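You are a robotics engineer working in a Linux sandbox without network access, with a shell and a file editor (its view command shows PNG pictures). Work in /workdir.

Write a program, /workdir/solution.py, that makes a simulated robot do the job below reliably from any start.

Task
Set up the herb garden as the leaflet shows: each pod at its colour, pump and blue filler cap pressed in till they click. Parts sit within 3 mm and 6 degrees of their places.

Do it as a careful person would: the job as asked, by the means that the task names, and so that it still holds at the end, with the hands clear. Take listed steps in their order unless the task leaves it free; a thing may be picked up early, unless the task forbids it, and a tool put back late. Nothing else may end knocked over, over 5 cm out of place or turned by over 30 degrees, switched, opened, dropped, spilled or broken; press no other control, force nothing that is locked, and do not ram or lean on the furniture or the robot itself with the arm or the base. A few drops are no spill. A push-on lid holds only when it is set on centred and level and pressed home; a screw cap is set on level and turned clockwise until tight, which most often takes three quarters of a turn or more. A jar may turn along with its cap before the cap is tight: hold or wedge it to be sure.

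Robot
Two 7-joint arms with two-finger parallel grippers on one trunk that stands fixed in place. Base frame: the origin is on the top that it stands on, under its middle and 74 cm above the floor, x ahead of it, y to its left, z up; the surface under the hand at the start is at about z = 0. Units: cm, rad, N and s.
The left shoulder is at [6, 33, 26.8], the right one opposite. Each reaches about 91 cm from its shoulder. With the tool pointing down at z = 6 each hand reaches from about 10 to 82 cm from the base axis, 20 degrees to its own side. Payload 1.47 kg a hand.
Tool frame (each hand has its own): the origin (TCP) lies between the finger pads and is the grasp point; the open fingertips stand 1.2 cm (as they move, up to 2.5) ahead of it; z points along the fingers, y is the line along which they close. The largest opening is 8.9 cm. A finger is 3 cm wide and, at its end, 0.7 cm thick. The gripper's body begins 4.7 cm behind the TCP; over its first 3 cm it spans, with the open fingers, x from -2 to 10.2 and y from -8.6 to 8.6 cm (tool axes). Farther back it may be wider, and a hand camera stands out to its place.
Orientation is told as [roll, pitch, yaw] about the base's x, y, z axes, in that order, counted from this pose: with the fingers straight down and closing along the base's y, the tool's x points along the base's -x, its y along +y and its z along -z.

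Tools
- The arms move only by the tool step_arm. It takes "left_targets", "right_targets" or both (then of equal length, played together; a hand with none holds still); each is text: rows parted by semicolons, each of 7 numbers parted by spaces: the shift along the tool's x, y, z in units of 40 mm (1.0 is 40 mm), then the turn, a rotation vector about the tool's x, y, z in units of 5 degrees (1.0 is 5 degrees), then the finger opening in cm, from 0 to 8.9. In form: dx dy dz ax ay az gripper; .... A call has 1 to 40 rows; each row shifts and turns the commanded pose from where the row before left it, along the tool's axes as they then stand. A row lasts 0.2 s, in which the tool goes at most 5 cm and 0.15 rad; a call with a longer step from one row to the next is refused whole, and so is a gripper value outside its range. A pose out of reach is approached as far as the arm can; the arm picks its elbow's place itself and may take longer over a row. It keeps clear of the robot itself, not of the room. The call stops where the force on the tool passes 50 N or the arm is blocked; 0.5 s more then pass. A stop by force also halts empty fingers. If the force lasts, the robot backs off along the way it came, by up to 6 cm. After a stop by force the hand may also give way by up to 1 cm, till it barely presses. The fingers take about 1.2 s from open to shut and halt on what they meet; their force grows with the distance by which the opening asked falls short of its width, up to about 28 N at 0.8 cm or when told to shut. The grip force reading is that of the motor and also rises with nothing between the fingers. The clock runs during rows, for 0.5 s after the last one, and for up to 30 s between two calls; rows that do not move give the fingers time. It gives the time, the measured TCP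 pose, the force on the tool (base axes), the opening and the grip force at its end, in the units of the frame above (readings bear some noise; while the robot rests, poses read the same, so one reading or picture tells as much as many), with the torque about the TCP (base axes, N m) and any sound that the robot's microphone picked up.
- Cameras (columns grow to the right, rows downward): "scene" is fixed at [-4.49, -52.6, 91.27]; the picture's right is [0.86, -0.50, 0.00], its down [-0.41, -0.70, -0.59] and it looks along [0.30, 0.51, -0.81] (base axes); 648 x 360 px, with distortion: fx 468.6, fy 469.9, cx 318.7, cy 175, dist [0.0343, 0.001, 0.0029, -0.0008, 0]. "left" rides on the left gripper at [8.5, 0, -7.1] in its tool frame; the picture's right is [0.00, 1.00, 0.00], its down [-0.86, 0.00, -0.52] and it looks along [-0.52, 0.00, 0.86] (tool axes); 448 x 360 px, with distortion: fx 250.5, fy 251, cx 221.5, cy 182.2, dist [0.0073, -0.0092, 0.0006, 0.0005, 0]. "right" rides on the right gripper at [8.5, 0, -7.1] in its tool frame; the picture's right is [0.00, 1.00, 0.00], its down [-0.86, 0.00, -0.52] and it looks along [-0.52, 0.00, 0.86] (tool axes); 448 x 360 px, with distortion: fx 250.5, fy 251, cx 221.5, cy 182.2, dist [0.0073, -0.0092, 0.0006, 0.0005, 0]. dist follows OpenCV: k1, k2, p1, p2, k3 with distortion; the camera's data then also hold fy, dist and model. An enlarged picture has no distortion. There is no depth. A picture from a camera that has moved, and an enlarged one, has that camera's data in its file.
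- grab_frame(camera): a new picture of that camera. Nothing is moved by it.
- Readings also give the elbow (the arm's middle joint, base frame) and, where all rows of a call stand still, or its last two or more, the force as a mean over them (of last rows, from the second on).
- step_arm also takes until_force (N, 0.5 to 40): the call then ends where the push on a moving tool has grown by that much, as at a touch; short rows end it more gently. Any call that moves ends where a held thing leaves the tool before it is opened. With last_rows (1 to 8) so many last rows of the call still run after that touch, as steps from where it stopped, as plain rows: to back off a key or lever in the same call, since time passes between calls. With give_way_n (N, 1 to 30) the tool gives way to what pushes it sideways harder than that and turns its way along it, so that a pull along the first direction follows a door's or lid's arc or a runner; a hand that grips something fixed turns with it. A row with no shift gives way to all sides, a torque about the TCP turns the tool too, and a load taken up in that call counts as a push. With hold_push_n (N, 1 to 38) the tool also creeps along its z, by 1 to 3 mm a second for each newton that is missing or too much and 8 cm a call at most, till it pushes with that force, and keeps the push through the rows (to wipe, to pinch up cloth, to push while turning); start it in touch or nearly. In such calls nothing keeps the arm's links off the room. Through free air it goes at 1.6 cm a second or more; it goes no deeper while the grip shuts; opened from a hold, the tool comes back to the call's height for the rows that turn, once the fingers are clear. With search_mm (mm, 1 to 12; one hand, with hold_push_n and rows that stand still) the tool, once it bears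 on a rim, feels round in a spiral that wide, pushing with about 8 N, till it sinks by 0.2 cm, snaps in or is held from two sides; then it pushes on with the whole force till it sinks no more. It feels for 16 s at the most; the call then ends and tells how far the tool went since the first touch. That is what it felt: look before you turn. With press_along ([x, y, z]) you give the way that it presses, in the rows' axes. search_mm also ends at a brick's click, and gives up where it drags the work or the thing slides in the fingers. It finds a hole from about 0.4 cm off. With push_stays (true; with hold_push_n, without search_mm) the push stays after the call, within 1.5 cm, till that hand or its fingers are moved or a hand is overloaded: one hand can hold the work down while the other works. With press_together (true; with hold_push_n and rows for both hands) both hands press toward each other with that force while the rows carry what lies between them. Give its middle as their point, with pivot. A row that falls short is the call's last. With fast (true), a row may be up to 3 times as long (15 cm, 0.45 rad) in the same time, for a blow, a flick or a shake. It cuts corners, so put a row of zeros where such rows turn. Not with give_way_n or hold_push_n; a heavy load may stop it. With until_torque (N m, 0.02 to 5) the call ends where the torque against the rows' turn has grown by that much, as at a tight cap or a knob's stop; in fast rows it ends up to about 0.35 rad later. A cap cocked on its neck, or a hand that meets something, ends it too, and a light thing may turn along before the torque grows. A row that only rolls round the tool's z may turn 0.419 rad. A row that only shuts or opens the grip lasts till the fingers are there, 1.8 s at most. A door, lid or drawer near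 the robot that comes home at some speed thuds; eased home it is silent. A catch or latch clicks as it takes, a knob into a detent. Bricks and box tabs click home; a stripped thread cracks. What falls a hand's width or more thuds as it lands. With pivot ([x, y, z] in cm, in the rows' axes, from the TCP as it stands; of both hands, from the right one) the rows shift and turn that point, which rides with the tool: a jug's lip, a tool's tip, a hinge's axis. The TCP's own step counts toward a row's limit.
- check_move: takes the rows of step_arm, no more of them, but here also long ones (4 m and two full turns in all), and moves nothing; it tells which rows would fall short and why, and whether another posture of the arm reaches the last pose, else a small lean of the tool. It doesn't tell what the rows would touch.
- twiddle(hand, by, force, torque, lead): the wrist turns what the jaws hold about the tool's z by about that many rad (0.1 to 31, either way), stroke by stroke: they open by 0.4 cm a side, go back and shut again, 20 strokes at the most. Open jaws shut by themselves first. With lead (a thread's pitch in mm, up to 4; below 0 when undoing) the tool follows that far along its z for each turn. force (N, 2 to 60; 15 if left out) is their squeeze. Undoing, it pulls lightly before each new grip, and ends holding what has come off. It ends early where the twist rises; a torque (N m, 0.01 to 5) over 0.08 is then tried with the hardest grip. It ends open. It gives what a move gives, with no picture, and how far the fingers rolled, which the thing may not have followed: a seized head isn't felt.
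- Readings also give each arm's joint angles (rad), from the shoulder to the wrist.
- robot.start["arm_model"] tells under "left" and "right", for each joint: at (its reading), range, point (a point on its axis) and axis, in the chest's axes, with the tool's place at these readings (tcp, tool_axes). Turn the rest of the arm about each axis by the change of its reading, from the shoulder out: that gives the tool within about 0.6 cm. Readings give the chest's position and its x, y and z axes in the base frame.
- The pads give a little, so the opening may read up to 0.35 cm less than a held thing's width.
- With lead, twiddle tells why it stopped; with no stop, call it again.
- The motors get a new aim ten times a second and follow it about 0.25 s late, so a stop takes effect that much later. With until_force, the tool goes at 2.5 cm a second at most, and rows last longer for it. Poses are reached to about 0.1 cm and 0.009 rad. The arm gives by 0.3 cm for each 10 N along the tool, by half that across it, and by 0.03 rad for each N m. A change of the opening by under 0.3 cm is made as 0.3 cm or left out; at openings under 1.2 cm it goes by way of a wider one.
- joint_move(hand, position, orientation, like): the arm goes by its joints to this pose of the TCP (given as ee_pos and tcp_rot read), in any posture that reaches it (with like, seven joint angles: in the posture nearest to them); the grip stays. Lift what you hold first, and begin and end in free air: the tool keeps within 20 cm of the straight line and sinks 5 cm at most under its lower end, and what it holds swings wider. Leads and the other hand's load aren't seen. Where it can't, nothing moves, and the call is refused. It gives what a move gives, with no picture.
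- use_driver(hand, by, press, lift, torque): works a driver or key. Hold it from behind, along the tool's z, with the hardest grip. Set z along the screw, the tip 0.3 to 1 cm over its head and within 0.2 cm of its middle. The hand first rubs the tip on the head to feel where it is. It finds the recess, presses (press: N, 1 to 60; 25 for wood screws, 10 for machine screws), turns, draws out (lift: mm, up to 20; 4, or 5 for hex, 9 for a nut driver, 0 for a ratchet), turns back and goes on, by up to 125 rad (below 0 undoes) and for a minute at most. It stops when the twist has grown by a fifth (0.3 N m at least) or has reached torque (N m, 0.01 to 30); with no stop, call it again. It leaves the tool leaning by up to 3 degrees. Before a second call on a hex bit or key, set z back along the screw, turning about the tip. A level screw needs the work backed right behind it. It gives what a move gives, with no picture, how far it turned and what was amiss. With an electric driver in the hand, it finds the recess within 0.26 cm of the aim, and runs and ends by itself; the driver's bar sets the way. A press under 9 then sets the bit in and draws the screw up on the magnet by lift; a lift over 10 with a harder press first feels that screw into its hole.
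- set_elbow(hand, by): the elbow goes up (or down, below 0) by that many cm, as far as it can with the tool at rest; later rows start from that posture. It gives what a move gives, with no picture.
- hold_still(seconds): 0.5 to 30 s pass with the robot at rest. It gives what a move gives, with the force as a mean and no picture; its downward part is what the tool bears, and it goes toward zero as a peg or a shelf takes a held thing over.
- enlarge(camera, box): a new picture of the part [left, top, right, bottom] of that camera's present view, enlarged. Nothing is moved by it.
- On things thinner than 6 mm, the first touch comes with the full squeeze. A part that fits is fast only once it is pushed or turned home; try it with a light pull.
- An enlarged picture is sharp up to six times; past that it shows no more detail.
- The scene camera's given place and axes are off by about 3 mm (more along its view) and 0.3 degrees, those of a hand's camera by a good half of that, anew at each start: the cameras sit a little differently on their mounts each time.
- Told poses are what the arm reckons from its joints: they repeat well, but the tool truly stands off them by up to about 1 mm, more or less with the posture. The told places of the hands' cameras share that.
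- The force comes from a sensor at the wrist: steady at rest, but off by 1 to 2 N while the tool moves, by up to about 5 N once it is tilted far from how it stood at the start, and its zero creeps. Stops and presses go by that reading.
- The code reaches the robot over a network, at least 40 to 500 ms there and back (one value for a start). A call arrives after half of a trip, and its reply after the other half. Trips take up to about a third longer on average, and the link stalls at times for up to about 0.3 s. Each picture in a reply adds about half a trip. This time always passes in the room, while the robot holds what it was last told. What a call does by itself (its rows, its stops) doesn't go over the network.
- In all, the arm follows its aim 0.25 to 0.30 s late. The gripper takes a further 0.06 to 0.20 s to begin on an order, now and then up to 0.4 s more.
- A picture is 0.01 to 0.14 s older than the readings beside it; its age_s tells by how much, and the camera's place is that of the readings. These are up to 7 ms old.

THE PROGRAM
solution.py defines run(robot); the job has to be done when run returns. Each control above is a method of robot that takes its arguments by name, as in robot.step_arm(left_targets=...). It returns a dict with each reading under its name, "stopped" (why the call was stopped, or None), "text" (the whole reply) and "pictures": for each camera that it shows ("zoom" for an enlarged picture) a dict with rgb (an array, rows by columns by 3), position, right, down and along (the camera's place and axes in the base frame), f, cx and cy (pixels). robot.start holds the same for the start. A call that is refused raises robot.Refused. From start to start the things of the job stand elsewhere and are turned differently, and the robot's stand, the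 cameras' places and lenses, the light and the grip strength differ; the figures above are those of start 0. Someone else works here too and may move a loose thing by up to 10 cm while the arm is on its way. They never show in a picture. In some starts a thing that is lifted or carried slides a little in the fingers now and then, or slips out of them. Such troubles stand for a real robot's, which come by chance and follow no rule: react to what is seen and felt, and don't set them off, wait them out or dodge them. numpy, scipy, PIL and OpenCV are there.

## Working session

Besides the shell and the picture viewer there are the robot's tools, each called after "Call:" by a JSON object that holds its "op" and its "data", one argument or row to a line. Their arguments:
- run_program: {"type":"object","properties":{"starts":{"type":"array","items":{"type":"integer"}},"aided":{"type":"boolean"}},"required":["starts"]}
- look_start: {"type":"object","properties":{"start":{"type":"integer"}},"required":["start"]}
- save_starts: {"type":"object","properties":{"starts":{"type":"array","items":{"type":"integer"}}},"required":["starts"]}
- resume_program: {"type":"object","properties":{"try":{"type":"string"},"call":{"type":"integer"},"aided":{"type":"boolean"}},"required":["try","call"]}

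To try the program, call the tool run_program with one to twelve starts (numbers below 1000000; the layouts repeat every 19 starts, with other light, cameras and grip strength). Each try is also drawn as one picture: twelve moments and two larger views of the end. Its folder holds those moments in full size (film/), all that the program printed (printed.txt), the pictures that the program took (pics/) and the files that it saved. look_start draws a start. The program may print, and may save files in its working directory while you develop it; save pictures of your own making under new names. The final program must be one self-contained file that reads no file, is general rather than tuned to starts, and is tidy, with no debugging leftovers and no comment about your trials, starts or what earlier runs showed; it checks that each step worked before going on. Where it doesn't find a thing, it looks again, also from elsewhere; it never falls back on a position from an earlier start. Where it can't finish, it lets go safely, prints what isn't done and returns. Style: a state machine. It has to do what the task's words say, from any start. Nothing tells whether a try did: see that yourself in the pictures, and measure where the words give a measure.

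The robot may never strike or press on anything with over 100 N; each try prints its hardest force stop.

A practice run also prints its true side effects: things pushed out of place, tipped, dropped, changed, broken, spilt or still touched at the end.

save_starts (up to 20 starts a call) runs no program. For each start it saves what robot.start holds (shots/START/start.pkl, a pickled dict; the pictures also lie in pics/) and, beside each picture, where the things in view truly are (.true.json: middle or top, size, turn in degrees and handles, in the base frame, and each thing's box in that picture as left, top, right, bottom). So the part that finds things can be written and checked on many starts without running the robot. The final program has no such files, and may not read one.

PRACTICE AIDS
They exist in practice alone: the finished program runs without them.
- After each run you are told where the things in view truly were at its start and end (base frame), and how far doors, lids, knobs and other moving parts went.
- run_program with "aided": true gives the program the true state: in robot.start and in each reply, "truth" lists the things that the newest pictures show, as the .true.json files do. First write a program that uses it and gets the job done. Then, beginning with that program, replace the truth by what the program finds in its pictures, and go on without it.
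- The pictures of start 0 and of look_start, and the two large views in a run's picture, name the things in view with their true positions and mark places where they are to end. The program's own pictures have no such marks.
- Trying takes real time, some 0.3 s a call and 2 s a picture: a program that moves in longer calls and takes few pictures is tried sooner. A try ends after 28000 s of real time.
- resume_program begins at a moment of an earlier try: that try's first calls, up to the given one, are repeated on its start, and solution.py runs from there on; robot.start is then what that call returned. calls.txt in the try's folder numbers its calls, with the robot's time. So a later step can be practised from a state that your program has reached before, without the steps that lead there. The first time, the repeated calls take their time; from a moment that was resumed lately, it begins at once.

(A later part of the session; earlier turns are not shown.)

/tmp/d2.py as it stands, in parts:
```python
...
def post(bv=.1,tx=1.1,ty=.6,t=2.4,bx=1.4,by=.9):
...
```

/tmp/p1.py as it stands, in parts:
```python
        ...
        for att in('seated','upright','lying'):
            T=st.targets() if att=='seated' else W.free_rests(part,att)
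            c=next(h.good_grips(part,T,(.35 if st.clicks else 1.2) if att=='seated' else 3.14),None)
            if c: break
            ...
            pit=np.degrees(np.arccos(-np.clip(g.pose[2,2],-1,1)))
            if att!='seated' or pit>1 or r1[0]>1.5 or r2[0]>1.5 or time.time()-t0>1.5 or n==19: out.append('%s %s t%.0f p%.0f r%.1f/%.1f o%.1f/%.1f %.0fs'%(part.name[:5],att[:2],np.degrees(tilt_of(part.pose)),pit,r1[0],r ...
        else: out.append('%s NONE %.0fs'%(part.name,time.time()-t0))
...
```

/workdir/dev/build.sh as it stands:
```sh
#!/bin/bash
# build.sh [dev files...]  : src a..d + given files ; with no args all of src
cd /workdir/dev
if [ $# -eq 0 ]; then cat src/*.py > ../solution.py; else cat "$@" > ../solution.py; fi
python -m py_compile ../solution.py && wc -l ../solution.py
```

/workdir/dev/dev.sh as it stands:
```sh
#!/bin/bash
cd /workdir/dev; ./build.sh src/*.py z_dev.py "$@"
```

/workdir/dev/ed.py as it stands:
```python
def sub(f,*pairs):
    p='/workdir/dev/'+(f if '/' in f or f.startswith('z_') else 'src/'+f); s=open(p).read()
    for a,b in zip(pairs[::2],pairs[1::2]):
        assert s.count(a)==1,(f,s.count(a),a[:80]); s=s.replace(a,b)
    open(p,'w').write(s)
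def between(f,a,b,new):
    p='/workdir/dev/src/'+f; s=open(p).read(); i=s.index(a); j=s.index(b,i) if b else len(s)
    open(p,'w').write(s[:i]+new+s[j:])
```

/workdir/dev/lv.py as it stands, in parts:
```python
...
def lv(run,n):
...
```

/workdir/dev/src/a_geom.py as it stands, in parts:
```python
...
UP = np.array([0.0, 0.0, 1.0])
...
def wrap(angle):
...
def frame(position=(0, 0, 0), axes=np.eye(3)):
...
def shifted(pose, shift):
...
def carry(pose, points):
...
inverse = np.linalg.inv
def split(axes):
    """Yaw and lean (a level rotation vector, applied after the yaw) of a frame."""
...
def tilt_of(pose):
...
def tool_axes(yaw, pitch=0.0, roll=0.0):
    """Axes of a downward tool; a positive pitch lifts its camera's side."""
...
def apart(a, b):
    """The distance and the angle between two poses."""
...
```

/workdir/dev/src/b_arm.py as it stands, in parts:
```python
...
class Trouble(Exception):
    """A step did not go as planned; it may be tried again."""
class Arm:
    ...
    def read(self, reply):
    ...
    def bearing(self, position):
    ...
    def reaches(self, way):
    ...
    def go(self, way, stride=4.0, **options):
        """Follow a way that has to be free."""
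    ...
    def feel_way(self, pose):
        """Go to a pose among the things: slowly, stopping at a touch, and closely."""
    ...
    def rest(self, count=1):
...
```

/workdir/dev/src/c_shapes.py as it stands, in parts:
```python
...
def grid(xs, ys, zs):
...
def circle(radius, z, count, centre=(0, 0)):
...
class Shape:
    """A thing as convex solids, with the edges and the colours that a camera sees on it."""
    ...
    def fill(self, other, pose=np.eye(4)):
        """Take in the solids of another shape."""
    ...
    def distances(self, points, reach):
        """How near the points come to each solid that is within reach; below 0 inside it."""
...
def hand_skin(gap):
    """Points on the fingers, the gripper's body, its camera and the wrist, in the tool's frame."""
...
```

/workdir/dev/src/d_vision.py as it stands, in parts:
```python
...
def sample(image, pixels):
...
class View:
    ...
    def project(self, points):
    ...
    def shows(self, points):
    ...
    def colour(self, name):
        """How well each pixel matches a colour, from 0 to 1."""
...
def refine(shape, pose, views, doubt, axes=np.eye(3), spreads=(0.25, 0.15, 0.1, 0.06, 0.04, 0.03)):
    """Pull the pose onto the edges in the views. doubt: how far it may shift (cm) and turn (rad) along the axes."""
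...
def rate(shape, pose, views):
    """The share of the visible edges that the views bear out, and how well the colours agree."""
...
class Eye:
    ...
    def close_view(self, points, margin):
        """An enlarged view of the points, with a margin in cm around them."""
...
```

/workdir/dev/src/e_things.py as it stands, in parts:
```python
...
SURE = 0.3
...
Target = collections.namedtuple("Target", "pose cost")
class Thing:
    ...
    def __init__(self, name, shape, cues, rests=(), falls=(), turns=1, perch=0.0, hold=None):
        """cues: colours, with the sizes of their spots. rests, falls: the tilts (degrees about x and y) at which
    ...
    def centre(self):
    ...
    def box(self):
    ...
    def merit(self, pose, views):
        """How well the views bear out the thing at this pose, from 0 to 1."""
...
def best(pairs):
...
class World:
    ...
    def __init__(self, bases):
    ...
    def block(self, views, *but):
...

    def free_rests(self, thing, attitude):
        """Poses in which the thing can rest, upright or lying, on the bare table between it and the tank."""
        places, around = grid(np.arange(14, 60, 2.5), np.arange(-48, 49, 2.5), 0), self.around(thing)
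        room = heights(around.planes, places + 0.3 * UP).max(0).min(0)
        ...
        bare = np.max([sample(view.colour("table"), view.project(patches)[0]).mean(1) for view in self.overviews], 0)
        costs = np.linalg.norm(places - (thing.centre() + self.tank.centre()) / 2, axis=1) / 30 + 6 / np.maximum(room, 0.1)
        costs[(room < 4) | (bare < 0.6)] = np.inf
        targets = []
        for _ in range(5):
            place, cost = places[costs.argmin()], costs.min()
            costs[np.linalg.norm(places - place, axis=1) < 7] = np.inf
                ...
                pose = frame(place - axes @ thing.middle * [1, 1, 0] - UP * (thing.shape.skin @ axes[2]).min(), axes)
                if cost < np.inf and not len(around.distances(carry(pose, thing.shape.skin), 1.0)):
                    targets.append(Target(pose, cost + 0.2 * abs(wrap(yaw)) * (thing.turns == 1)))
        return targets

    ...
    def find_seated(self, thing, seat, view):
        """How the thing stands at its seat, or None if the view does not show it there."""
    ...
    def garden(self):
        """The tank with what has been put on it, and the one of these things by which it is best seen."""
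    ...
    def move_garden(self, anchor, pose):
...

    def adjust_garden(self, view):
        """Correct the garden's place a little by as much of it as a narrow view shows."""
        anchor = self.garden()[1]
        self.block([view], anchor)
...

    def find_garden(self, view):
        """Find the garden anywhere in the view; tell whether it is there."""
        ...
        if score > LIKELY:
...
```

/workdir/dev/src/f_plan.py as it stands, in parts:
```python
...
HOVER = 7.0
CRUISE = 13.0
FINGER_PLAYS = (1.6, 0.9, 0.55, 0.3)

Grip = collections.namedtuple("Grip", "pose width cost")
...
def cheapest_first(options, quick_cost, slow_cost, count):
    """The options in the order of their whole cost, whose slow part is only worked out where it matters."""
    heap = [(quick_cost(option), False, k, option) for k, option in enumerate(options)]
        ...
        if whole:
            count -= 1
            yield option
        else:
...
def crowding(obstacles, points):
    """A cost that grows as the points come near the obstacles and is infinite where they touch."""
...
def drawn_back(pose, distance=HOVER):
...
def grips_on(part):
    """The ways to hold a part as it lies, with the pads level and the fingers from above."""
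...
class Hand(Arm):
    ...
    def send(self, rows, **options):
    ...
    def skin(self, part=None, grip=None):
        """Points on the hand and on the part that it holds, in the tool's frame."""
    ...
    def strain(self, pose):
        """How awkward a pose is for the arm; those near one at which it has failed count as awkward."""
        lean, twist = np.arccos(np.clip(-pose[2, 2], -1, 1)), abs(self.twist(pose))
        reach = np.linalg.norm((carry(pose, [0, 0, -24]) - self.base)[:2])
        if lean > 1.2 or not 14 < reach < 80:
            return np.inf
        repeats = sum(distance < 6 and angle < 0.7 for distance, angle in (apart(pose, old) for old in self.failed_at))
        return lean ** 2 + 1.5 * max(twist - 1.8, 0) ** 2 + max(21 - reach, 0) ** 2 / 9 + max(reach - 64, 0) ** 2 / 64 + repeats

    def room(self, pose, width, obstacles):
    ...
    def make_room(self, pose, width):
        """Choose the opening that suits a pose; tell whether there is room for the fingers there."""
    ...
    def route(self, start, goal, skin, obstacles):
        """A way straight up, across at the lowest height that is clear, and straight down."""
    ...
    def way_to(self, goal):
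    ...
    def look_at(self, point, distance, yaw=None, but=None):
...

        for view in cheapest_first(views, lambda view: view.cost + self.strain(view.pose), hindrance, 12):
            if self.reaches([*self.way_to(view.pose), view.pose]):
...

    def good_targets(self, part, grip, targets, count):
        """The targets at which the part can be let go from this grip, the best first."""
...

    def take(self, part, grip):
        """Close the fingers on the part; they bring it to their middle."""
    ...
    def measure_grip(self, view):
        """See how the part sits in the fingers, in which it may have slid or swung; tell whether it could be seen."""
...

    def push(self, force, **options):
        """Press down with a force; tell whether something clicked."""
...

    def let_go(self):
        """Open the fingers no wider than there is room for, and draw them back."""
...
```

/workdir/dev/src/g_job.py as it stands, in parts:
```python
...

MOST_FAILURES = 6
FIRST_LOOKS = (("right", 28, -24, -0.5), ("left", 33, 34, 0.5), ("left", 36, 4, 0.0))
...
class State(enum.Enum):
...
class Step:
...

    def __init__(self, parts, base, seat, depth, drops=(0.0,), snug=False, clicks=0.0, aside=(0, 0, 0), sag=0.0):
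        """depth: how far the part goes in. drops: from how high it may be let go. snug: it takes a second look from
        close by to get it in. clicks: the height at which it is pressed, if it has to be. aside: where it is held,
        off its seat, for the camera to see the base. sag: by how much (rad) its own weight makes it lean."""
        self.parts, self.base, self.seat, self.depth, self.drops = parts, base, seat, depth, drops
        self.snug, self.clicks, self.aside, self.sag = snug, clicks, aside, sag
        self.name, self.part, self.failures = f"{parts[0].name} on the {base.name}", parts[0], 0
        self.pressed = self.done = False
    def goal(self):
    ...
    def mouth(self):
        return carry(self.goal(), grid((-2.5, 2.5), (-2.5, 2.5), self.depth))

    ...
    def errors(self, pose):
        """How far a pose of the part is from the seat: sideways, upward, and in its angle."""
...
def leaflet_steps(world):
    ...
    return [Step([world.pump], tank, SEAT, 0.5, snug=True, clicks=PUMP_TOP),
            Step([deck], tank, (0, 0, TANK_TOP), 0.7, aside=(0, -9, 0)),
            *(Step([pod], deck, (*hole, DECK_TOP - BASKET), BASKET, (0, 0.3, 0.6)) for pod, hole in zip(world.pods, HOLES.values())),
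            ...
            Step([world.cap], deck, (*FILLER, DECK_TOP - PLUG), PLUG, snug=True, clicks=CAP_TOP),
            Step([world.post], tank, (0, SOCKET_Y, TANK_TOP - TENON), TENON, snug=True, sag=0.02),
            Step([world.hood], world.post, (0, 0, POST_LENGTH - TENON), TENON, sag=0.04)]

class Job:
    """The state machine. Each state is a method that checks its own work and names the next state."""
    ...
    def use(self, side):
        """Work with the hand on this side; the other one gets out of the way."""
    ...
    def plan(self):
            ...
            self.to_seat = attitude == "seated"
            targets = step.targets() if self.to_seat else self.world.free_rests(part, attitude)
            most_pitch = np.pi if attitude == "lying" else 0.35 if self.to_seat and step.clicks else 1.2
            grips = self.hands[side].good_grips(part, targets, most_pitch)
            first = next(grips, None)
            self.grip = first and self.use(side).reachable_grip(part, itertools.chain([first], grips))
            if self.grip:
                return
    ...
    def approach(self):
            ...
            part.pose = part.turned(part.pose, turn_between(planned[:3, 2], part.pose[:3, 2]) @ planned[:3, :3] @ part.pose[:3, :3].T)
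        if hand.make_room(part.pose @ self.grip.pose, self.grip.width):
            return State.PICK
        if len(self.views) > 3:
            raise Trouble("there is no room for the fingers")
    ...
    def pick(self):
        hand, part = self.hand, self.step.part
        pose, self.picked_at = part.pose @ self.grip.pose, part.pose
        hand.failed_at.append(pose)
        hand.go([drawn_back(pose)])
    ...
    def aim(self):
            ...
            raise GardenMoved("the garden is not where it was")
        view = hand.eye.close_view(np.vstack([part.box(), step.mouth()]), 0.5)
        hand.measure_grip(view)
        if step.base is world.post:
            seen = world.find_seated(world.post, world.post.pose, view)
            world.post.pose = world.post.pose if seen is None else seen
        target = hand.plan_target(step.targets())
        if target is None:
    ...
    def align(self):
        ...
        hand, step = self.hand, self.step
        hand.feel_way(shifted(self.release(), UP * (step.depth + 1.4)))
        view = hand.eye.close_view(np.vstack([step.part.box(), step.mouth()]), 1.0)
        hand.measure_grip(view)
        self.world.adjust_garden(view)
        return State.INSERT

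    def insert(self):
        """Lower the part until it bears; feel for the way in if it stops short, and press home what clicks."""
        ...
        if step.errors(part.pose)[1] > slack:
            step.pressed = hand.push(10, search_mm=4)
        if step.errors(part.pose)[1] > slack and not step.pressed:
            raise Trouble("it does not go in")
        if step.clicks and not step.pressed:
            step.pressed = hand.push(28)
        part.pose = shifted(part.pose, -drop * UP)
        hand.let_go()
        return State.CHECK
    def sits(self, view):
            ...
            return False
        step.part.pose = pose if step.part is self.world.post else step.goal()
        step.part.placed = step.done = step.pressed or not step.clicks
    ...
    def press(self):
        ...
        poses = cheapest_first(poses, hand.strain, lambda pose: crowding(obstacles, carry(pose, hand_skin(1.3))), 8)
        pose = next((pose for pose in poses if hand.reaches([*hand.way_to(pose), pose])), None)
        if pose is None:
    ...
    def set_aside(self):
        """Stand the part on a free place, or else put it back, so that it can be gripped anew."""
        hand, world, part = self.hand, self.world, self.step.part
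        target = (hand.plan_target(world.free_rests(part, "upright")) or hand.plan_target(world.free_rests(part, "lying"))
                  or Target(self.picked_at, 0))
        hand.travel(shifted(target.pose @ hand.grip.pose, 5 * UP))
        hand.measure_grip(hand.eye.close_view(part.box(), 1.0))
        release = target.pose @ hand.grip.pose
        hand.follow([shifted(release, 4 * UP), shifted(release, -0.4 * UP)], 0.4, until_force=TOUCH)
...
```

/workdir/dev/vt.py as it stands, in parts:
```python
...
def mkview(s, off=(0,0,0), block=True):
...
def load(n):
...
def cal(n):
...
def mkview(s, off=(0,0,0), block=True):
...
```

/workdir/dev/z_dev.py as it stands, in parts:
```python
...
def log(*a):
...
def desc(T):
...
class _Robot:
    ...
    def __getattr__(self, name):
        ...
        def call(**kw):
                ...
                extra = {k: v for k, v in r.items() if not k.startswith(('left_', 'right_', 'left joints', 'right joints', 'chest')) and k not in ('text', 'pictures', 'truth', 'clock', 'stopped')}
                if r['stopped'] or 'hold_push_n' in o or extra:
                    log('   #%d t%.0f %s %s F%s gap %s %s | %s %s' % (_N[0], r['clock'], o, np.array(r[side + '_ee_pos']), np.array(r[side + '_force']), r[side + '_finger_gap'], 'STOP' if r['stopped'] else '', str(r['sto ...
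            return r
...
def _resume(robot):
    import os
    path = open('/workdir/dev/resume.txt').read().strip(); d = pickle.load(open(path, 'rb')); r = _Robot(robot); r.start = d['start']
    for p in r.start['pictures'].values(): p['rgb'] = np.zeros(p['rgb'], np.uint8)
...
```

View /tmp/a.png

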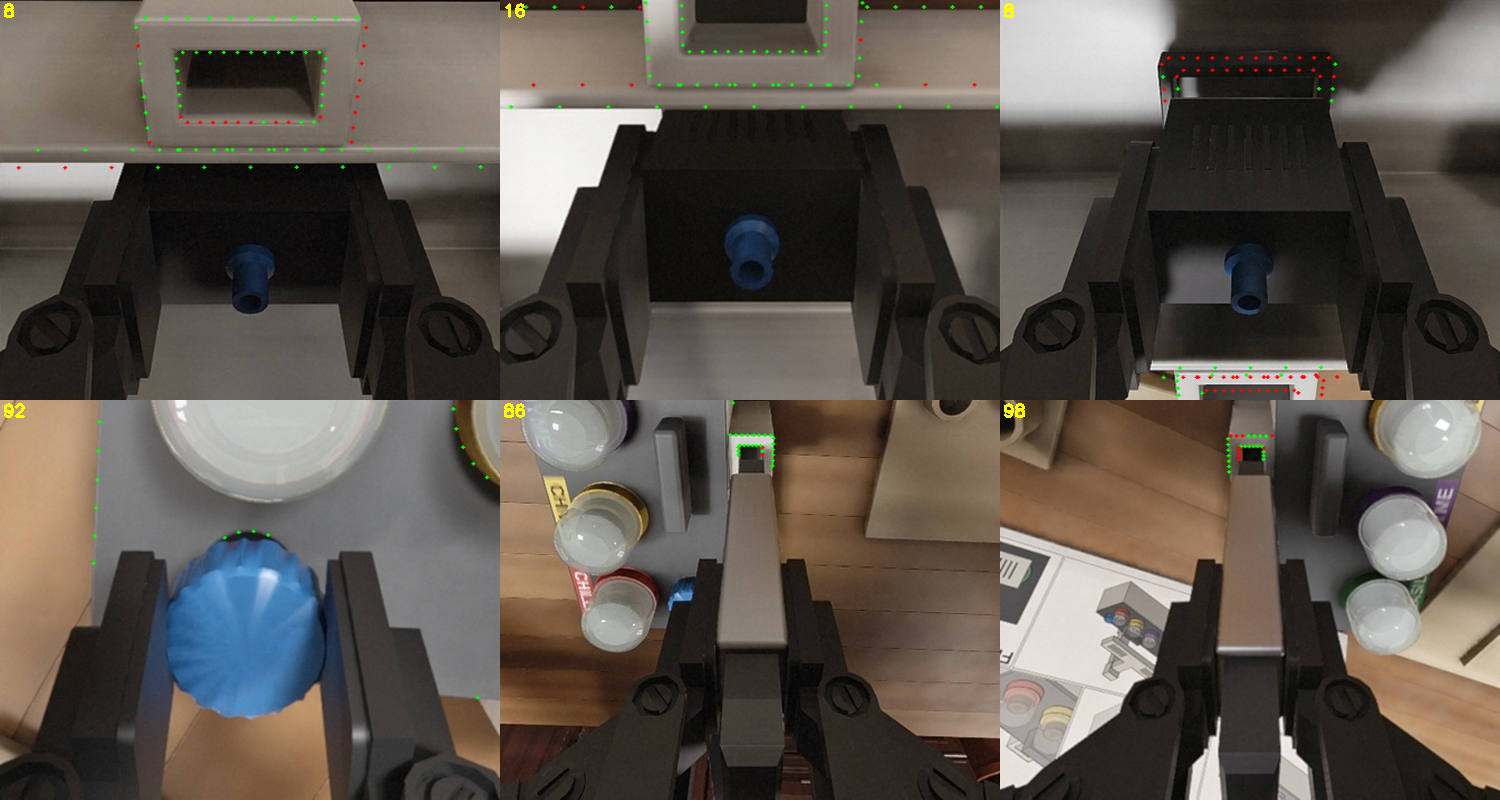

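```bash
cd /workdir/dev; cp -r src /tmp/src_bak2; cat > /tmp/e3.py <<'EOF'
import sys; sys.path.insert(0,'/workdir/dev')
from ed import *
between('e_things.py','    def adjust_garden(self','    def find_garden(self','''    def adjust_garden(self, view, anchor):
        """Correct the garden's place a little, by as much of one of its things as a narrow view shows."""
        self.block([view], anchor)
        fits = [refine(anchor.shape, shifted(anchor.pose, shift), [view], (0.15, 0.15, 0.002, 0.001, 0.001, 0.004),
                       spreads=(0.15, 0.1, 0.06, 0.04, 0.03)) for shift in (0, *circle(0.3, 0, 4))]
        score, pose = best((rate(anchor.shape, pose, [view])[0] * (1 - 0.3 * apart(pose, anchor.pose)[0]), pose) for pose in fits)
        if score > SURE:
            self.move_garden(anchor, pose)

''')
sub('e_things.py','np.arange(14, 60, 2.5), np.arange(-48, 49, 2.5)','np.arange(14, 56, 2.0), np.arange(-44, 57, 2.0)',
'for _ in range(5):\n            place, cost','for _ in range(8):\n            place, cost',
'''    def free_rests(self, thing, attitude):
        """Poses in which the thing can rest, upright or lying, on the bare table between it and the tank."""
''','''    def free_rests(self, thing, attitude, base):
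        """Poses in which the thing can rest, upright or lying, on the bare table within easy reach of an arm's base."""
''',
"costs = np.linalg.norm(places - (thing.centre() + self.tank.centre()) / 2, axis=1) / 30 + 6 / np.maximum(room, 0.1)",
"costs = ((np.linalg.norm(places - base, axis=1) - 36) / 16) ** 2 + np.abs(places[:, 1]) / 60 + 6 / np.maximum(room, 0.1)",
'''                if cost < np.inf and not len(around.distances(carry(pose, thing.shape.skin), 1.0)):
                    targets.append(Target(pose, cost + 0.2 * abs(wrap(yaw)) * (thing.turns == 1)))
''','''                if cost < np.inf and not len(around.distances(carry(pose, thing.shape.skin), 1.0)):
                    targets.append(Target(pose, cost + 0.2 * abs(wrap(yaw)) * (thing.turns == 1)))
''')
sub('f_plan.py','CRUISE = 13.0\n','CRUISE = 13.0\nSHOULDER = 26.8\n',
'''    """The options in the order of their whole cost, whose slow part is only worked out where it matters."""''',
'''    """Costs with their options, in rising order; the slow part of a cost is only worked out where it matters."""''',
'''            count -= 1
            yield option''','''            count -= 1
            yield cost, option''',
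'for view in cheapest_first(views,','for _, view in cheapest_first(views,',
'''        reach = np.linalg.norm((carry(pose, [0, 0, -24]) - self.base)[:2])
        if lean > 1.2 or not 14 < reach < 80:
            return np.inf
''','''        wrist = carry(pose, [0, 0, -24])
        radius = np.linalg.norm((wrist - self.base)[:2])
        stretch = np.hypot(radius - 7.6, wrist[2] - SHOULDER)
        if lean > 1.2 or radius < 14 or not 11 < stretch < 64:
            return np.inf
        excess = np.maximum([1.2 * (twist - 1.8), (15 - stretch) / 2.5, (stretch - 52) / 5, (20 - radius) / 3,
                             8 * (-1.2 - self.outward * self.bearing(wrist))], 0)
''','''        return lean ** 2 + 1.5 * max(twist - 1.8, 0) ** 2 + max(21 - reach, 0) ** 2 / 9 + max(reach - 64, 0) ** 2 / 64 + repeats
''','''        return lean ** 2 + excess @ excess + repeats
''')
between('f_plan.py','    def good_targets(self','    def take(self','''    def rests_for(self, part, attitude):
        """Free places for the part, dearer the harder it is to take it from there and bring it upright to its seat."""
        obstacles, targets = self.world.around(part), []
        regrips = [frame(part.hold[0], tool_axes(k * np.pi / 2, pitch)) @ frame([0, 0, -2.5])
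                   for k in range(4) for pitch in ((-0.8, 0.8) if attitude == "lying" else (0,))]
        for pose, cost in self.world.free_rests(part, attitude, self.base):
            level = [pose @ regrip for regrip in regrips if abs((pose @ regrip)[2, 1]) < 0.2]
            for effort, _ in cheapest_first(level, self.strain, lambda tool: crowding(obstacles, carry(tool, hand_skin(6.0))), 1):
                targets.append(Target(pose, cost + effort))
        return targets

    def good_targets(self, part, grip, targets, count):
        """The targets at which the part can be let go from this grip, with their costs, the best first."""
        obstacles = self.world.obstacles(part)

        def room(target):
            around = Shape().fill(obstacles).fill(part.shape, target.pose)
            return self.room(target.pose @ grip.pose, grip.width, around)[0]

        def ease(target):
            release = target.pose @ grip.pose
            above_table = (hand_skin(round(grip.width, 1)) @ release[2, :3]).min() + release[2, 3] > 0
            return target.cost + self.strain(release) if above_table else np.inf

        return cheapest_first(targets, ease, room, count)

    def way_to_release(self, start, part, grip, target):
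        release = target.pose @ grip.pose
        return [*self.route(start, release, self.skin(part, grip), self.world.obstacles(part)), release, drawn_back(release)]

    def good_grips(self, part, targets, most_pitch):
        """The grips for which there is room both where the part is and at a target, with those targets, the best first."""
        obstacles, choices = self.world.obstacles(), []
        grips = [grip for grip in grips_on(part) if -grip.pose[2, 2] >= np.cos(most_pitch)]
        for cost, grip in cheapest_first(grips, lambda grip: grip.cost + self.strain(part.pose @ grip.pose),
                                         lambda grip: self.room(part.pose @ grip.pose, grip.width, obstacles)[0], 80):
            if all(apart(grip.pose, other.pose)[1] > 0.1 for _, other, _ in choices):
                choices += [(cost + more, grip, target) for more, target in self.good_targets(part, grip, targets, 2)]
            if len(choices) >= 16:
                break
        return [choice[1:] for choice in sorted(choices, key=lambda choice: choice[0])]

    def reachable_grip(self, part, choices):
        for grip, target in choices:
            pose = part.pose @ grip.pose
            if self.reaches([*self.way_to(drawn_back(pose)), drawn_back(pose), pose, *self.way_to_release(pose, part, grip, target)]):
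                return grip
        return None

    def plan_target(self, targets):
        """The best target that the arm reaches with what it holds, or None."""
        targets = [Target(pose, cost + 0.2 * apart(pose, self.load.pose)[1]) for pose, cost in targets]
        return next((target for _, target in self.good_targets(self.load, self.grip, targets, 12)
                     if self.reaches(self.way_to_release(self.pose, self.load, self.grip, target))), None)

''')
between('f_plan.py','    def push(self','    def let_go(self','''    def push(self, *forces, **options):
        """Press down with one force after the other till something clicks, then ease off; tell whether it clicked."""
        down = (-self.pose[2, :3]).tolist()
        heard = (str(self.send(self.rest(8), hold_push_n=force, press_along=down, **options).get("heard")) for force in forces)
        clicked = any("snap" in sound or "click" in sound for sound in heard)
        self.send(self.rest(8), hold_push_n=2, press_along=down)
        return clicked

''')
sub('g_job.py',
'''    def __init__(self, parts, base, seat, depth, drops=(0.0,), snug=False, clicks=0.0, aside=(0, 0, 0), sag=0.0):
        """depth: how far the part goes in. drops: from how high it may be let go. snug: it takes a second look from
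        close by to get it in. clicks: the height at which it is pressed, if it has to be. aside: where it is held,
        off its seat, for the camera to see the base. sag: by how much (rad) its own weight makes it lean."""
        self.parts, self.base, self.seat, self.depth, self.drops = parts, base, seat, depth, drops
        self.snug, self.clicks, self.aside, self.sag = snug, clicks, aside, sag
''','''    def __init__(self, parts, base, seat, depth, drops=(0.0,), snug=False, clicks=0.0, aside=(0, 0, 0), sag=0.0):
        """depth: how far the part goes in. drops: from how high it may be let go. snug: it takes a second look from
        close by to get it in. clicks: the height at which it is pressed, if it has to be. aside: where it is held,
        off its seat, for the camera to see the base. sag: by how much (rad) its own weight makes it lean."""
        self.parts, self.base, self.seat, self.depth, self.drops = parts, base, seat, depth, drops
        self.snug, self.clicks, self.aside, self.sag = snug, clicks, np.array(aside), sag
''',
'return carry(self.goal(), grid((-2.5, 2.5), (-2.5, 2.5), self.depth))',
'"""The part of the base by which the aim is taken."""\n        return carry(self.goal(), grid((-2.5, 2.5), (-2.5, 2.5), self.depth) - 0.7 * self.aside)',
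'0.7, aside=','0.7, snug=True, aside=','TENON, snug=True, sag=0.02)','TENON, snug=True, sag=0.02)','TENON, sag=0.04)','TENON, snug=True, sag=0.04)',
'MOST_FAILURES = 6','MOST_FAILURES = 10',
'''            targets = step.targets() if self.to_seat else self.world.free_rests(part, attitude)
''','''            targets = step.targets() if self.to_seat else self.hands[side].rests_for(part, attitude)
''',
'''            grips = self.hands[side].good_grips(part, targets, most_pitch)
            first = next(grips, None)
            self.grip = first and self.use(side).reachable_grip(part, itertools.chain([first], grips))
''','''            choices = self.hands[side].good_grips(part, targets, most_pitch)
            self.grip = choices and self.use(side).reachable_grip(part, choices)
''',
'''        if hand.make_room(part.pose @ self.grip.pose, self.grip.width):
            return State.PICK
''','''        for shorter in (0, 0.15, 0.3):
            grip = self.grip._replace(pose=drawn_back(self.grip.pose, shorter))
            if shorter < part.hold[1] and hand.make_room(part.pose @ grip.pose, grip.width):
                self.grip = grip
                return State.PICK
''',
'''        view = hand.eye.close_view(np.vstack([part.box(), step.mouth()]), 0.5)
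        hand.measure_grip(view)
        if step.base is world.post:
            seen = world.find_seated(world.post, world.post.pose, view)
            world.post.pose = world.post.pose if seen is None else seen
''','''        hand.measure_grip(hand.eye.close_view(part.box(), 1.0))
''',
'''        hand.feel_way(shifted(self.release(), UP * (step.depth + 1.4)))
        view = hand.eye.close_view(np.vstack([step.part.box(), step.mouth()]), 1.0)
        hand.measure_grip(view)
        self.world.adjust_garden(view)
''','''        hand.feel_way(shifted(self.release(), UP * (step.depth + 1.8) + 0.2 * step.goal()[:3, :3] @ step.aside))
        view = hand.eye.close_view(np.vstack([carry(step.part.pose, step.part.hold[0] + circle(2, 0, 4)), step.mouth()]), 1.0)
        hand.measure_grip(view)
        self.world.adjust_garden(view, step.base)
''',
'''            step.pressed = hand.push(10, search_mm=4)
        if step.errors(part.pose)[1] > slack and not step.pressed:
            raise Trouble("it does not go in")
        if step.clicks and not step.pressed:
            step.pressed = hand.push(28)
        part.pose = shifted(part.pose, -drop * UP)
''','''            step.pressed = hand.push(10, search_mm=4 + 100 * step.sag)
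        if step.errors(part.pose)[1] > slack and not step.pressed:
            raise Trouble("it does not go in")
        if step.clicks and not step.pressed:
            step.pressed = hand.push(16, 28)
        dragged = part.pose @ inverse(step.goal() @ self.placing)
        self.world.move_garden(step.base, dragged @ step.base.pose if step.snug else step.base.pose)
        part.pose = step.goal()
''',
'''        self.world.adjust_garden(view)
        pose =''','''        self.world.adjust_garden(view, self.world.garden()[1])
        pose =''',
"step.part.pose = pose if step.part is self.world.post else step.goal()","step.part.pose = step.goal()",
'pose = next((pose for pose in poses if','pose = next((pose for _, pose in poses if',
'''        hand, world, part = self.hand, self.world, self.step.part
        target = (hand.plan_target(world.free_rests(part, "upright")) or hand.plan_target(world.free_rests(part, "lying"))
''','''        hand, part = self.hand, self.step.part
        target = (hand.plan_target(hand.rests_for(part, "upright")) or hand.plan_target(hand.rests_for(part, "lying"))
''')
sub('z_dev.py','''def adjust_garden(self, view):
    an = self.garden()[1]; a = an.pose; _adjust(self, view)
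    log('  adjust v%d %s merit %.2f' % (view.n, an.name, an.merit(an.pose, [view]))''','''def adjust_garden(self, view, an):
    a = an.pose; _adjust(self, view, an)
    log('  adjust v%d %s rate %.2f' % (view.n, an.name, rate(an.shape, an.pose, [view])[0])''',
"                if r['stopped'] or 'hold_push_n' in o or extra:\n","                self.after = 3 if 'hold_push_n' in o else self.__dict__.get('after', 0) - 1\n                if r['stopped'] or self.after > 0 or extra:\n",
"str(r['stopped'] or '').split('): ')[-1][:60]","str(r['stopped'] or '').split('): ')[-1][:60].replace('the force on the tool changed by as much as was asked; the c', 'touch')")
s=open('/tmp/p1.py').read()
s=s.replace("W.free_rests(part,att)","h.rests_for(part,att)").replace("c=next(h.good_grips(part,T,(.35 if st.clicks else 1.2) if att=='seated' else 3.14),None)","c=next(iter(h.good_grips(part,T,(.35 if st.clicks else 1.2) if att=='seated' else 1.2 if att=='upright' else 3.14)),None)")
s=s.replace("out.append('%s %s t%.0f","out.append((desc(t.pose) if att!='seated' else '')+' %s %s t%.0f").replace("or time.time()-t0>1.5 or n==19","or time.time()-t0>4").replace("r1[0]>1.5 or r2[0]>1.5","r1[0]>2 or r2[0]>2")
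open('/tmp/p1.py','w').write(s)
EOF
python /tmp/e3.py && ./dev.sh && (python /tmp/p1.py "range(19,29)" > /tmp/o1.txt & python /tmp/p1.py "range(29,38)" > /tmp/o2.txt; wait; cat /tmp/o1.txt /tmp/o2.txt)
```

```text
1837 ../solution.py
19  pump se t1 p0 r0.1/0.1 o1.6/1.6 4s |  cone se t5 p15 r0.1/0.3 o1.6/1.6 1s |  dome se t14 p15 r0.1/0.1 o1.6/1.6 1s |  dome se t25 p15 r0.2/0.5 o1.6/1.6 1s |  dome se t16 p15 r0.3/0.3 o1.6/1.6 2s |  dome se t12 p15 r0.3/0.1 o1.6/1.6 1s | cap NONE 5s
20  dome se t19 p15 r0.1/0.1 o1.6/1.6 1sTraceback (most recent call last):
  File "/tmp/p1.py", line 23, in <module>
    if att!='seated' or pit>1 or r1[0]>2 or r2[0]>2 or time.time()-t0>4: out.append((desc(t.pose) if att!='seated' else '')+' %s %s t%.0f p%.0f r%.1f/%.1f o%.1f/%.1f %.0fs'%(part.name[:5],att[:2],np.degrees(tilt_of(part.pose)),pit,r1[0],r2[0],r1[1]-g.width,r2[1]-g.width,time.time()-t0))
                                                                                     ^^^^
NameError: name 'desc' is not defined
Traceback (most recent call last):
  File "/tmp/p1.py", line 23, in <module>
    if att!='seated' or pit>1 or r1[0]>2 or r2[0]>2 or time.time()-t0>4: out.append((desc(t.pose) if att!='seated' else '')+' %s %s t%.0f p%.0f r%.1f/%.1f o%.1f/%.1f %.0fs'%(part.name[:5],att[:2],np.degrees(tilt_of(part.pose)),pit,r1[0],r2[0],r1[1]-g.width,r2[1]-g.width,time.time()-t0))
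                                                                                     ^^^^
NameError: name 'desc' is not defined
```

```bash
cd /workdir/dev; head -40 vt.py; cat /tmp/f2.py; ls ../runs/012_start19 ../runs/012_start19/pics | head -40
```

```text
import pickle, time, glob
for _f in ('a_geom','b_arm','c_shapes','d_vision','e_things'): exec(open(f'/workdir/dev/src/{_f}.py').read())
_s=open('/workdir/dev/tools.py').read().split('\n',2)[2]; exec(_s)
def mkview(s, off=(0,0,0), block=True):
    p=s['pic']; C=frame(p['position']+s['tool'][:3,:3]@np.array(off),np.array([p['right'],p['down'],p['along']]).T)
    b=Shape()
    if block: b.fill(fingers_shape(round(s['gap'],1)),s['tool'])
    return View(p['rgb'],C,p['f'],(p['cx']-.5,p['cy']-.5),b)
def overlay(view, items, k=2, label='', gamma=0.8):
    im=cv2.resize((255*(view.rgb/255.)**gamma).astype(np.uint8),None,fx=k,fy=k,interpolation=cv2.INTER_CUBIC)
    for shape,pose in items:
        pts,_,off,w=edge_offsets(shape,pose,view,0.06)
        if not len(pts): continue
        for (u,v),ww in zip((view.project(pts)[0]+0.5)*k-0.5,w):
            cv2.circle(im,(int(round(u*16)),int(round(v*16))),20,(0,255,0) if ww>0.4 else (255,0,0),-1,cv2.LINE_AA,4)
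    cv2.putText(im,label,(3,16),0,0.55,(255,255,0),2)
    return im
def desc(T):
    y,l=split(T[:3,:3]); return '%s yaw %.1f tilt %.1f'%(T[:3,3].round(2),np.degrees(y),np.degrees(tilt_of(T)))
def stitch(pics, f=500., size=(896,720)):
    c=np.array([443.5,364.9]); out=np.zeros((size[1],size[0],3),np.float32)
    for p in pics:
        k=f/p['f']; M=np.array([[k,0,c[0]-.5-k*(p['cx']-.5)],[0,k,c[1]-.5-k*(p['cy']-.5)]]); t=np.zeros_like(out)
        cv2.warpAffine(p['rgb'].astype(np.float32)+1,M,size,t,cv2.INTER_CUBIC,cv2.BORDER_TRANSPARENT)
        both=(t[...,0]>0)&(out[...,0]>0)
        if both.any(): t*=out[both].sum(0)/t[both].sum(0)
        out=np.where(t>0,t,out)
    return dict(pics[0],rgb=np.clip(out,0,255).astype(np.uint8),f=f,cx=c[0],cy=c[1])
_C={}
def load(n):
    if n in _C: return _C[n]
    S=pickle.load(open(sorted(glob.glob(f'/workdir/runs/01[012]_start{n}/shots.pkl'))[-1],'rb')); out={'close':[s for s in S if 'aim' in s]}
    for tag in ('board','tank','tray'):
        g=[s for s in S if s['tag']==tag]; out[tag]=dict(g[0],pic=stitch([s['pic'] for s in g]))
    out['truth']=list({(t['name'],tuple(t['centre'])):t for s in S for t in s['truth']}.values())
    _C[n]=out
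    return out
FL=np.array([[[1.066,-.009,1.075],[-.934,-.009,1.075]],[[-1.335,-.007,.62],[-1.335,-.007,-2.38]],[[1.538,.3,1.144],[1.538,.6,1.144]],[[1.534,.8,.91],[1.534,.8,.21]],[[1.635,.81,-.98],[1.635,.81,-2.28]]])
def corr_of(s):
    v=mkview(s,block=False); sh=Shape(0.1)
exec(open('/workdir/dev/vt.py').read())
import sys
for n in eval(sys.argv[1]):
    D=cal(n); V=[mkview(D[t]) for t in('board','tank','tray')]; W=World([np.array([6,33.]),np.array([6,-33.])]); t0=time.time(); out=[]; res={}
    for k,t in enumerate(W.things):
        m,p=W.search(t,V)
        if p is None: out.append(t.name+' NONE'); continue
        t.pose=p
        key={'leaflet':'zz','lamp board':'zz','pod board':'zz'}.get(t.name,t.name.split()[0])
        tr=[x for x in D['truth'] if key in x['name']]; e=''
        if tr:
            err=min(np.linalg.norm((t.centre()-x['centre'])[:2]) for x in tr)
            if err>0.7: e='!%.1f'%err
        if t.name=='pump' and t.centre()[1]<30 or t.name=='cap' and t.centre()[1]>-20: e='!%s'%t.centre()
        if e or m<.33: out.append('%s %.2f%s%s'%(t.name[:5],m,' t%.0f'%np.degrees(tilt_of(t.pose)) if tilt_of(t.pose)>.1 else '',e))
    print(n,'%.0fs'%(time.time()-t0),' | '.join(out),flush=True)
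    pickle.dump([t.pose for t in W.things],open(f'/tmp/W{n}.pkl','wb'))ls: cannot access '../runs/012_start19': No such file or directory
ls: cannot access '../runs/012_start19/pics': No such file or directory
```

```bash
cd /workdir/dev; ls ../runs/01[012]_start*/shots.pkl | wc -l; cat > /tmp/p1.py <<'EOF'
exec(open('/workdir/dev/vt.py').read())
exec(open('/workdir/dev/lv.py').read())
class R:
    Refused=KeyError
    def __init__(s,n): s.start=pickle.load(open(f'/workdir/shots/{n}/start.pkl','rb'))
only=sys.argv[2:] 
for n in eval(sys.argv[1]):
    J=Job(R(n-19)); W=J.world; D=cal(n); W.overviews=[mkview(D[t]) for t in('board','tank','tray')]
    for t,p in zip(W.things,pickle.load(open(f'/tmp/W{n}.pkl','rb'))): t.pose=p
    out=[]
    for st in J.steps:
        st.part=part=next(p for p in st.parts if not p.placed)
        for rep in range(4 if not only or part.name in only else 0):
            h=J.hands['left' if part.centre()[1]>0 else 'right']; t0=time.time()
            for att in('seated','upright','lying'):
                T=st.targets() if att=='seated' else h.rests_for(part,att)
                c=next(iter(h.good_grips(part,T,(.35 if st.clicks else 1.2) if att=='seated' else 1.2 if att=='upright' else 3.14)),None)
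                if c: break
            if not c: out.append('%s NONE %s %.0fs'%(part.name,desc(part.pose),time.time()-t0)); break
            g,t=c; r1=h.room(part.pose@g.pose,g.width,W.obstacles()); r2=h.room(t.pose@g.pose,g.width,W.obstacles(part).fill(part.shape,t.pose))
            s1,s2=h.strain(part.pose@g.pose),h.strain(t.pose@g.pose)
            pit=np.degrees(np.arccos(-np.clip(g.pose[2,2],-1,1)))
            if att!='seated' or pit>20 or r1[0]>2 or r2[0]>2 or time.time()-t0>4 or max(s1,s2)>1.5 or rep:
                out.append('%s %s t%.0f p%.0f g%.1f r%.1f/%.1f s%.1f/%.1f %s %.0fs'%(part.name[:5],att[:2],np.degrees(tilt_of(part.pose)),pit,g.cost-1.5*np.radians(pit)**2,r1[0],r2[0],s1,s2,t.pose[:2,3].round() if att!='seated' else '',time.time()-t0))
            if att=='seated': break
            part.pose=t.pose
        part.pose=st.goal(); part.placed=True
    print(n,' | '.join(out),flush=True)
EOF
export OMP_NUM_THREADS=1 OPENBLAS_NUM_THREADS=1; (python /tmp/p1.py "range(19,29)" > /tmp/o1.txt 2>&1 & python /tmp/p1.py "range(29,38)" > /tmp/o2.txt 2>&1; wait; cat /tmp/o1.txt /tmp/o2.txt)
```

```text
19
19 cap NONE [ 25.34 -35.05  -0.09] y87.2 t51.3 4s
20 
21 pump se t77 p15 g0.6 r0.4/0.1 s2.8/0.8  0s | dome se t3 p15 g0.5 r1.0/0.1 s0.0/0.1  5s | dome se t12 p30 g0.7 r0.4/0.3 s0.2/0.3  1s | cap up t46 p45 g0.9 r0.5/1.4 s0.1/0.6 [ 48. -28.] 2s | cap se t0 p0 g0.0 r0.1/0.5 s0.0/0.1  1s
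22 pump ly t82 p75 g0.0 r0.2/0.2 s0.0/0.1 [37. 58.] 1s | pump up t90 p30 g0.4 r0.4/0.2 s1.1/0.3 [20. 12.] 1s | pump se t0 p0 g0.0 r0.2/0.1 s0.0/0.0  0s
23 pump up t98 p30 g0.4 r0.3/0.1 s1.7/0.3 [18.  0.] 1s | pump se t0 p0 g0.0 r0.1/0.1 s0.0/0.0  0s | dome se t16 p30 g0.0 r0.2/0.8 s0.1/0.5  2s | cap up t40 p45 g0.8 r1.2/1.4 s0.0/0.6 [ 54. -32.] 2s | cap se t0 p0 g0.0 r0.1/0.5 s0.0/0.0  1s
24 cap up t55 p60 g0.5 r1.3/1.1 s2.2/1.1 [20.  0.] 1s | cap se t0 p0 g0.0 r0.1/0.5 s0.0/0.0  1s
25 pump up t85 p45 g0.3 r0.3/0.1 s0.5/0.6 [18.  0.] 1s | pump se t0 p0 g0.0 r0.1/0.1 s0.0/0.0  0s
26 pump up t85 p60 g0.4 r0.2/0.2 s3.3/1.1 [20.  0.] 0s | pump se t0 p0 g0.0 r0.1/0.1 s0.0/0.0  0s | cap up t39 p30 g1.0 r0.5/0.3 s0.5/0.3 [20.  0.] 2s | cap se t0 p0 g0.0 r0.1/0.5 s0.0/0.0  1s
27 pump up t104 p60 g0.4 r0.4/0.2 s0.6/1.1 [34. 56.] 1s | pump se t0 p0 g0.0 r0.1/0.1 s0.0/0.0  0s | dome se t21 p30 g0.5 r0.2/0.6 s0.3/0.3  1s
28 pump ly t96 p90 g0.0 r0.2/0.1 s0.0/0.0 [42. 17.] 1s | pump up t90 p30 g0.4 r0.4/0.1 s1.1/0.3 [42. 20.] 1s | pump se t0 p0 g0.0 r0.1/0.1 s0.0/0.0  0s | dome se t16 p30 g0.0 r0.4/0.2 s0.1/0.3  1s
29 pump up t94 p30 g0.4 r0.3/0.1 s1.3/0.3 [38.  0.] 1s | pump se t0 p0 g0.0 r0.1/0.1 s0.0/0.0  0s
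30 pump up t103 p60 g0.2 r0.4/0.1 s0.6/1.3 [30.  4.] 1s | pump se t0 p0 g0.0 r0.2/0.1 s0.0/0.0  0s
31 
32 
33 pump up t71 p30 g0.4 r0.3/0.1 s0.5/0.3 [34. 56.] 1s | pump se t0 p0 g0.0 r0.1/0.1 s0.0/0.0  0s | cap up t48 p45 g0.5 r1.0/0.3 s2.3/0.7 [18. -8.] 1s | cap se t0 p0 g0.0 r0.1/0.5 s0.0/0.0  1s
34 
35 pump up t96 p30 g0.2 r0.3/0.1 s1.5/0.3 [20.  4.] 1s | pump se t0 p0 g0.0 r0.1/0.1 s0.0/0.0  0s
36 
37 
```

```bash
cd /workdir/dev; cat > /tmp/e4.py <<'EOF'
import sys; sys.path.insert(0,'/workdir/dev')
from ed import *
between('e_things.py','        patches = places[:, None] + circle(3, 0, 8)','        targets = []\n','''        bare, open_ground = (np.max([sample(view.colour("table"), view.project(places[:, None] + circle(radius, 0, 12))[0])
                                     for view in self.overviews], 0).mean(1) for radius in (3, 9))
        costs = ((np.linalg.norm(places - base, axis=1) - 36) / 16) ** 2 + np.abs(places[:, 1]) / 50 + 4 / np.maximum(room, 0.1)
        costs = np.where((room > 4) & (bare > 0.6), costs + 2 * (1 - open_ground), np.inf)
''')
EOF
python /tmp/e4.py; ./dev.sh; export OMP_NUM_THREADS=1 OPENBLAS_NUM_THREADS=1; (python /tmp/p1.py "range(21,29)" pump cap > /tmp/o1.txt 2>&1 & python /tmp/p1.py "(29,30,33,35)" pump cap > /tmp/o2.txt 2>&1; wait; cat /tmp/o1.txt /tmp/o2.txt | sed 's/| [a-z]* se t0[^|]*//g')
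```

```text
1837 ../solution.py
21 pump se t77 p15 g0.6 r0.4/0.1 s2.8/0.8  0s | cap up t46 p45 g0.9 r0.5/1.6 s0.1/0.6 [32. -6.] 2s 
22 pump ly t82 p75 g0.0 r0.2/0.5 s0.0/0.1 [17.  8.] 1s | pump up t90 p60 g0.0 r0.5/0.1 s0.3/1.5 [24. 14.] 1s 
23 pump up t98 p30 g0.4 r0.3/0.1 s1.7/0.3 [18. -2.] 1s | cap up t40 p45 g0.5 r1.4/0.3 s1.7/0.6 [20.  6.] 2s 
24 cap up t55 p60 g0.5 r1.3/1.1 s2.2/1.1 [20.  0.] 1s 
25 pump up t85 p45 g0.3 r0.3/0.1 s0.5/0.6 [18.  0.] 1s 
26 pump up t85 p60 g0.4 r0.2/0.2 s3.3/1.1 [20.  0.] 0s | cap up t39 p30 g1.0 r0.5/0.3 s0.5/0.3 [20.  0.] 2s 
27 pump up t104 p60 g0.4 r0.4/0.4 s0.6/1.1 [40. 12.] 1s 
28 pump ly t96 p90 g0.0 r0.2/0.1 s0.0/0.0 [38. 17.] 1s | pump up t90 p60 g0.2 r0.4/0.4 s0.3/1.3 [38. 20.] 0s 
29 pump up t94 p30 g0.4 r0.3/0.2 s1.3/0.3 [22. -2.] 1s 
30 pump up t103 p60 g0.2 r0.4/0.1 s0.6/1.1 [42.  6.] 1s 
33 pump up t71 p30 g0.4 r0.3/0.1 s0.5/0.3 [38.  8.] 1s | cap up t48 p45 g0.8 r0.9/1.5 s0.4/0.6 [ 14. -12.] 1s 
35 pump up t96 p30 g0.2 r0.3/0.1 s1.5/0.3 [20.  2.] 1s 
```

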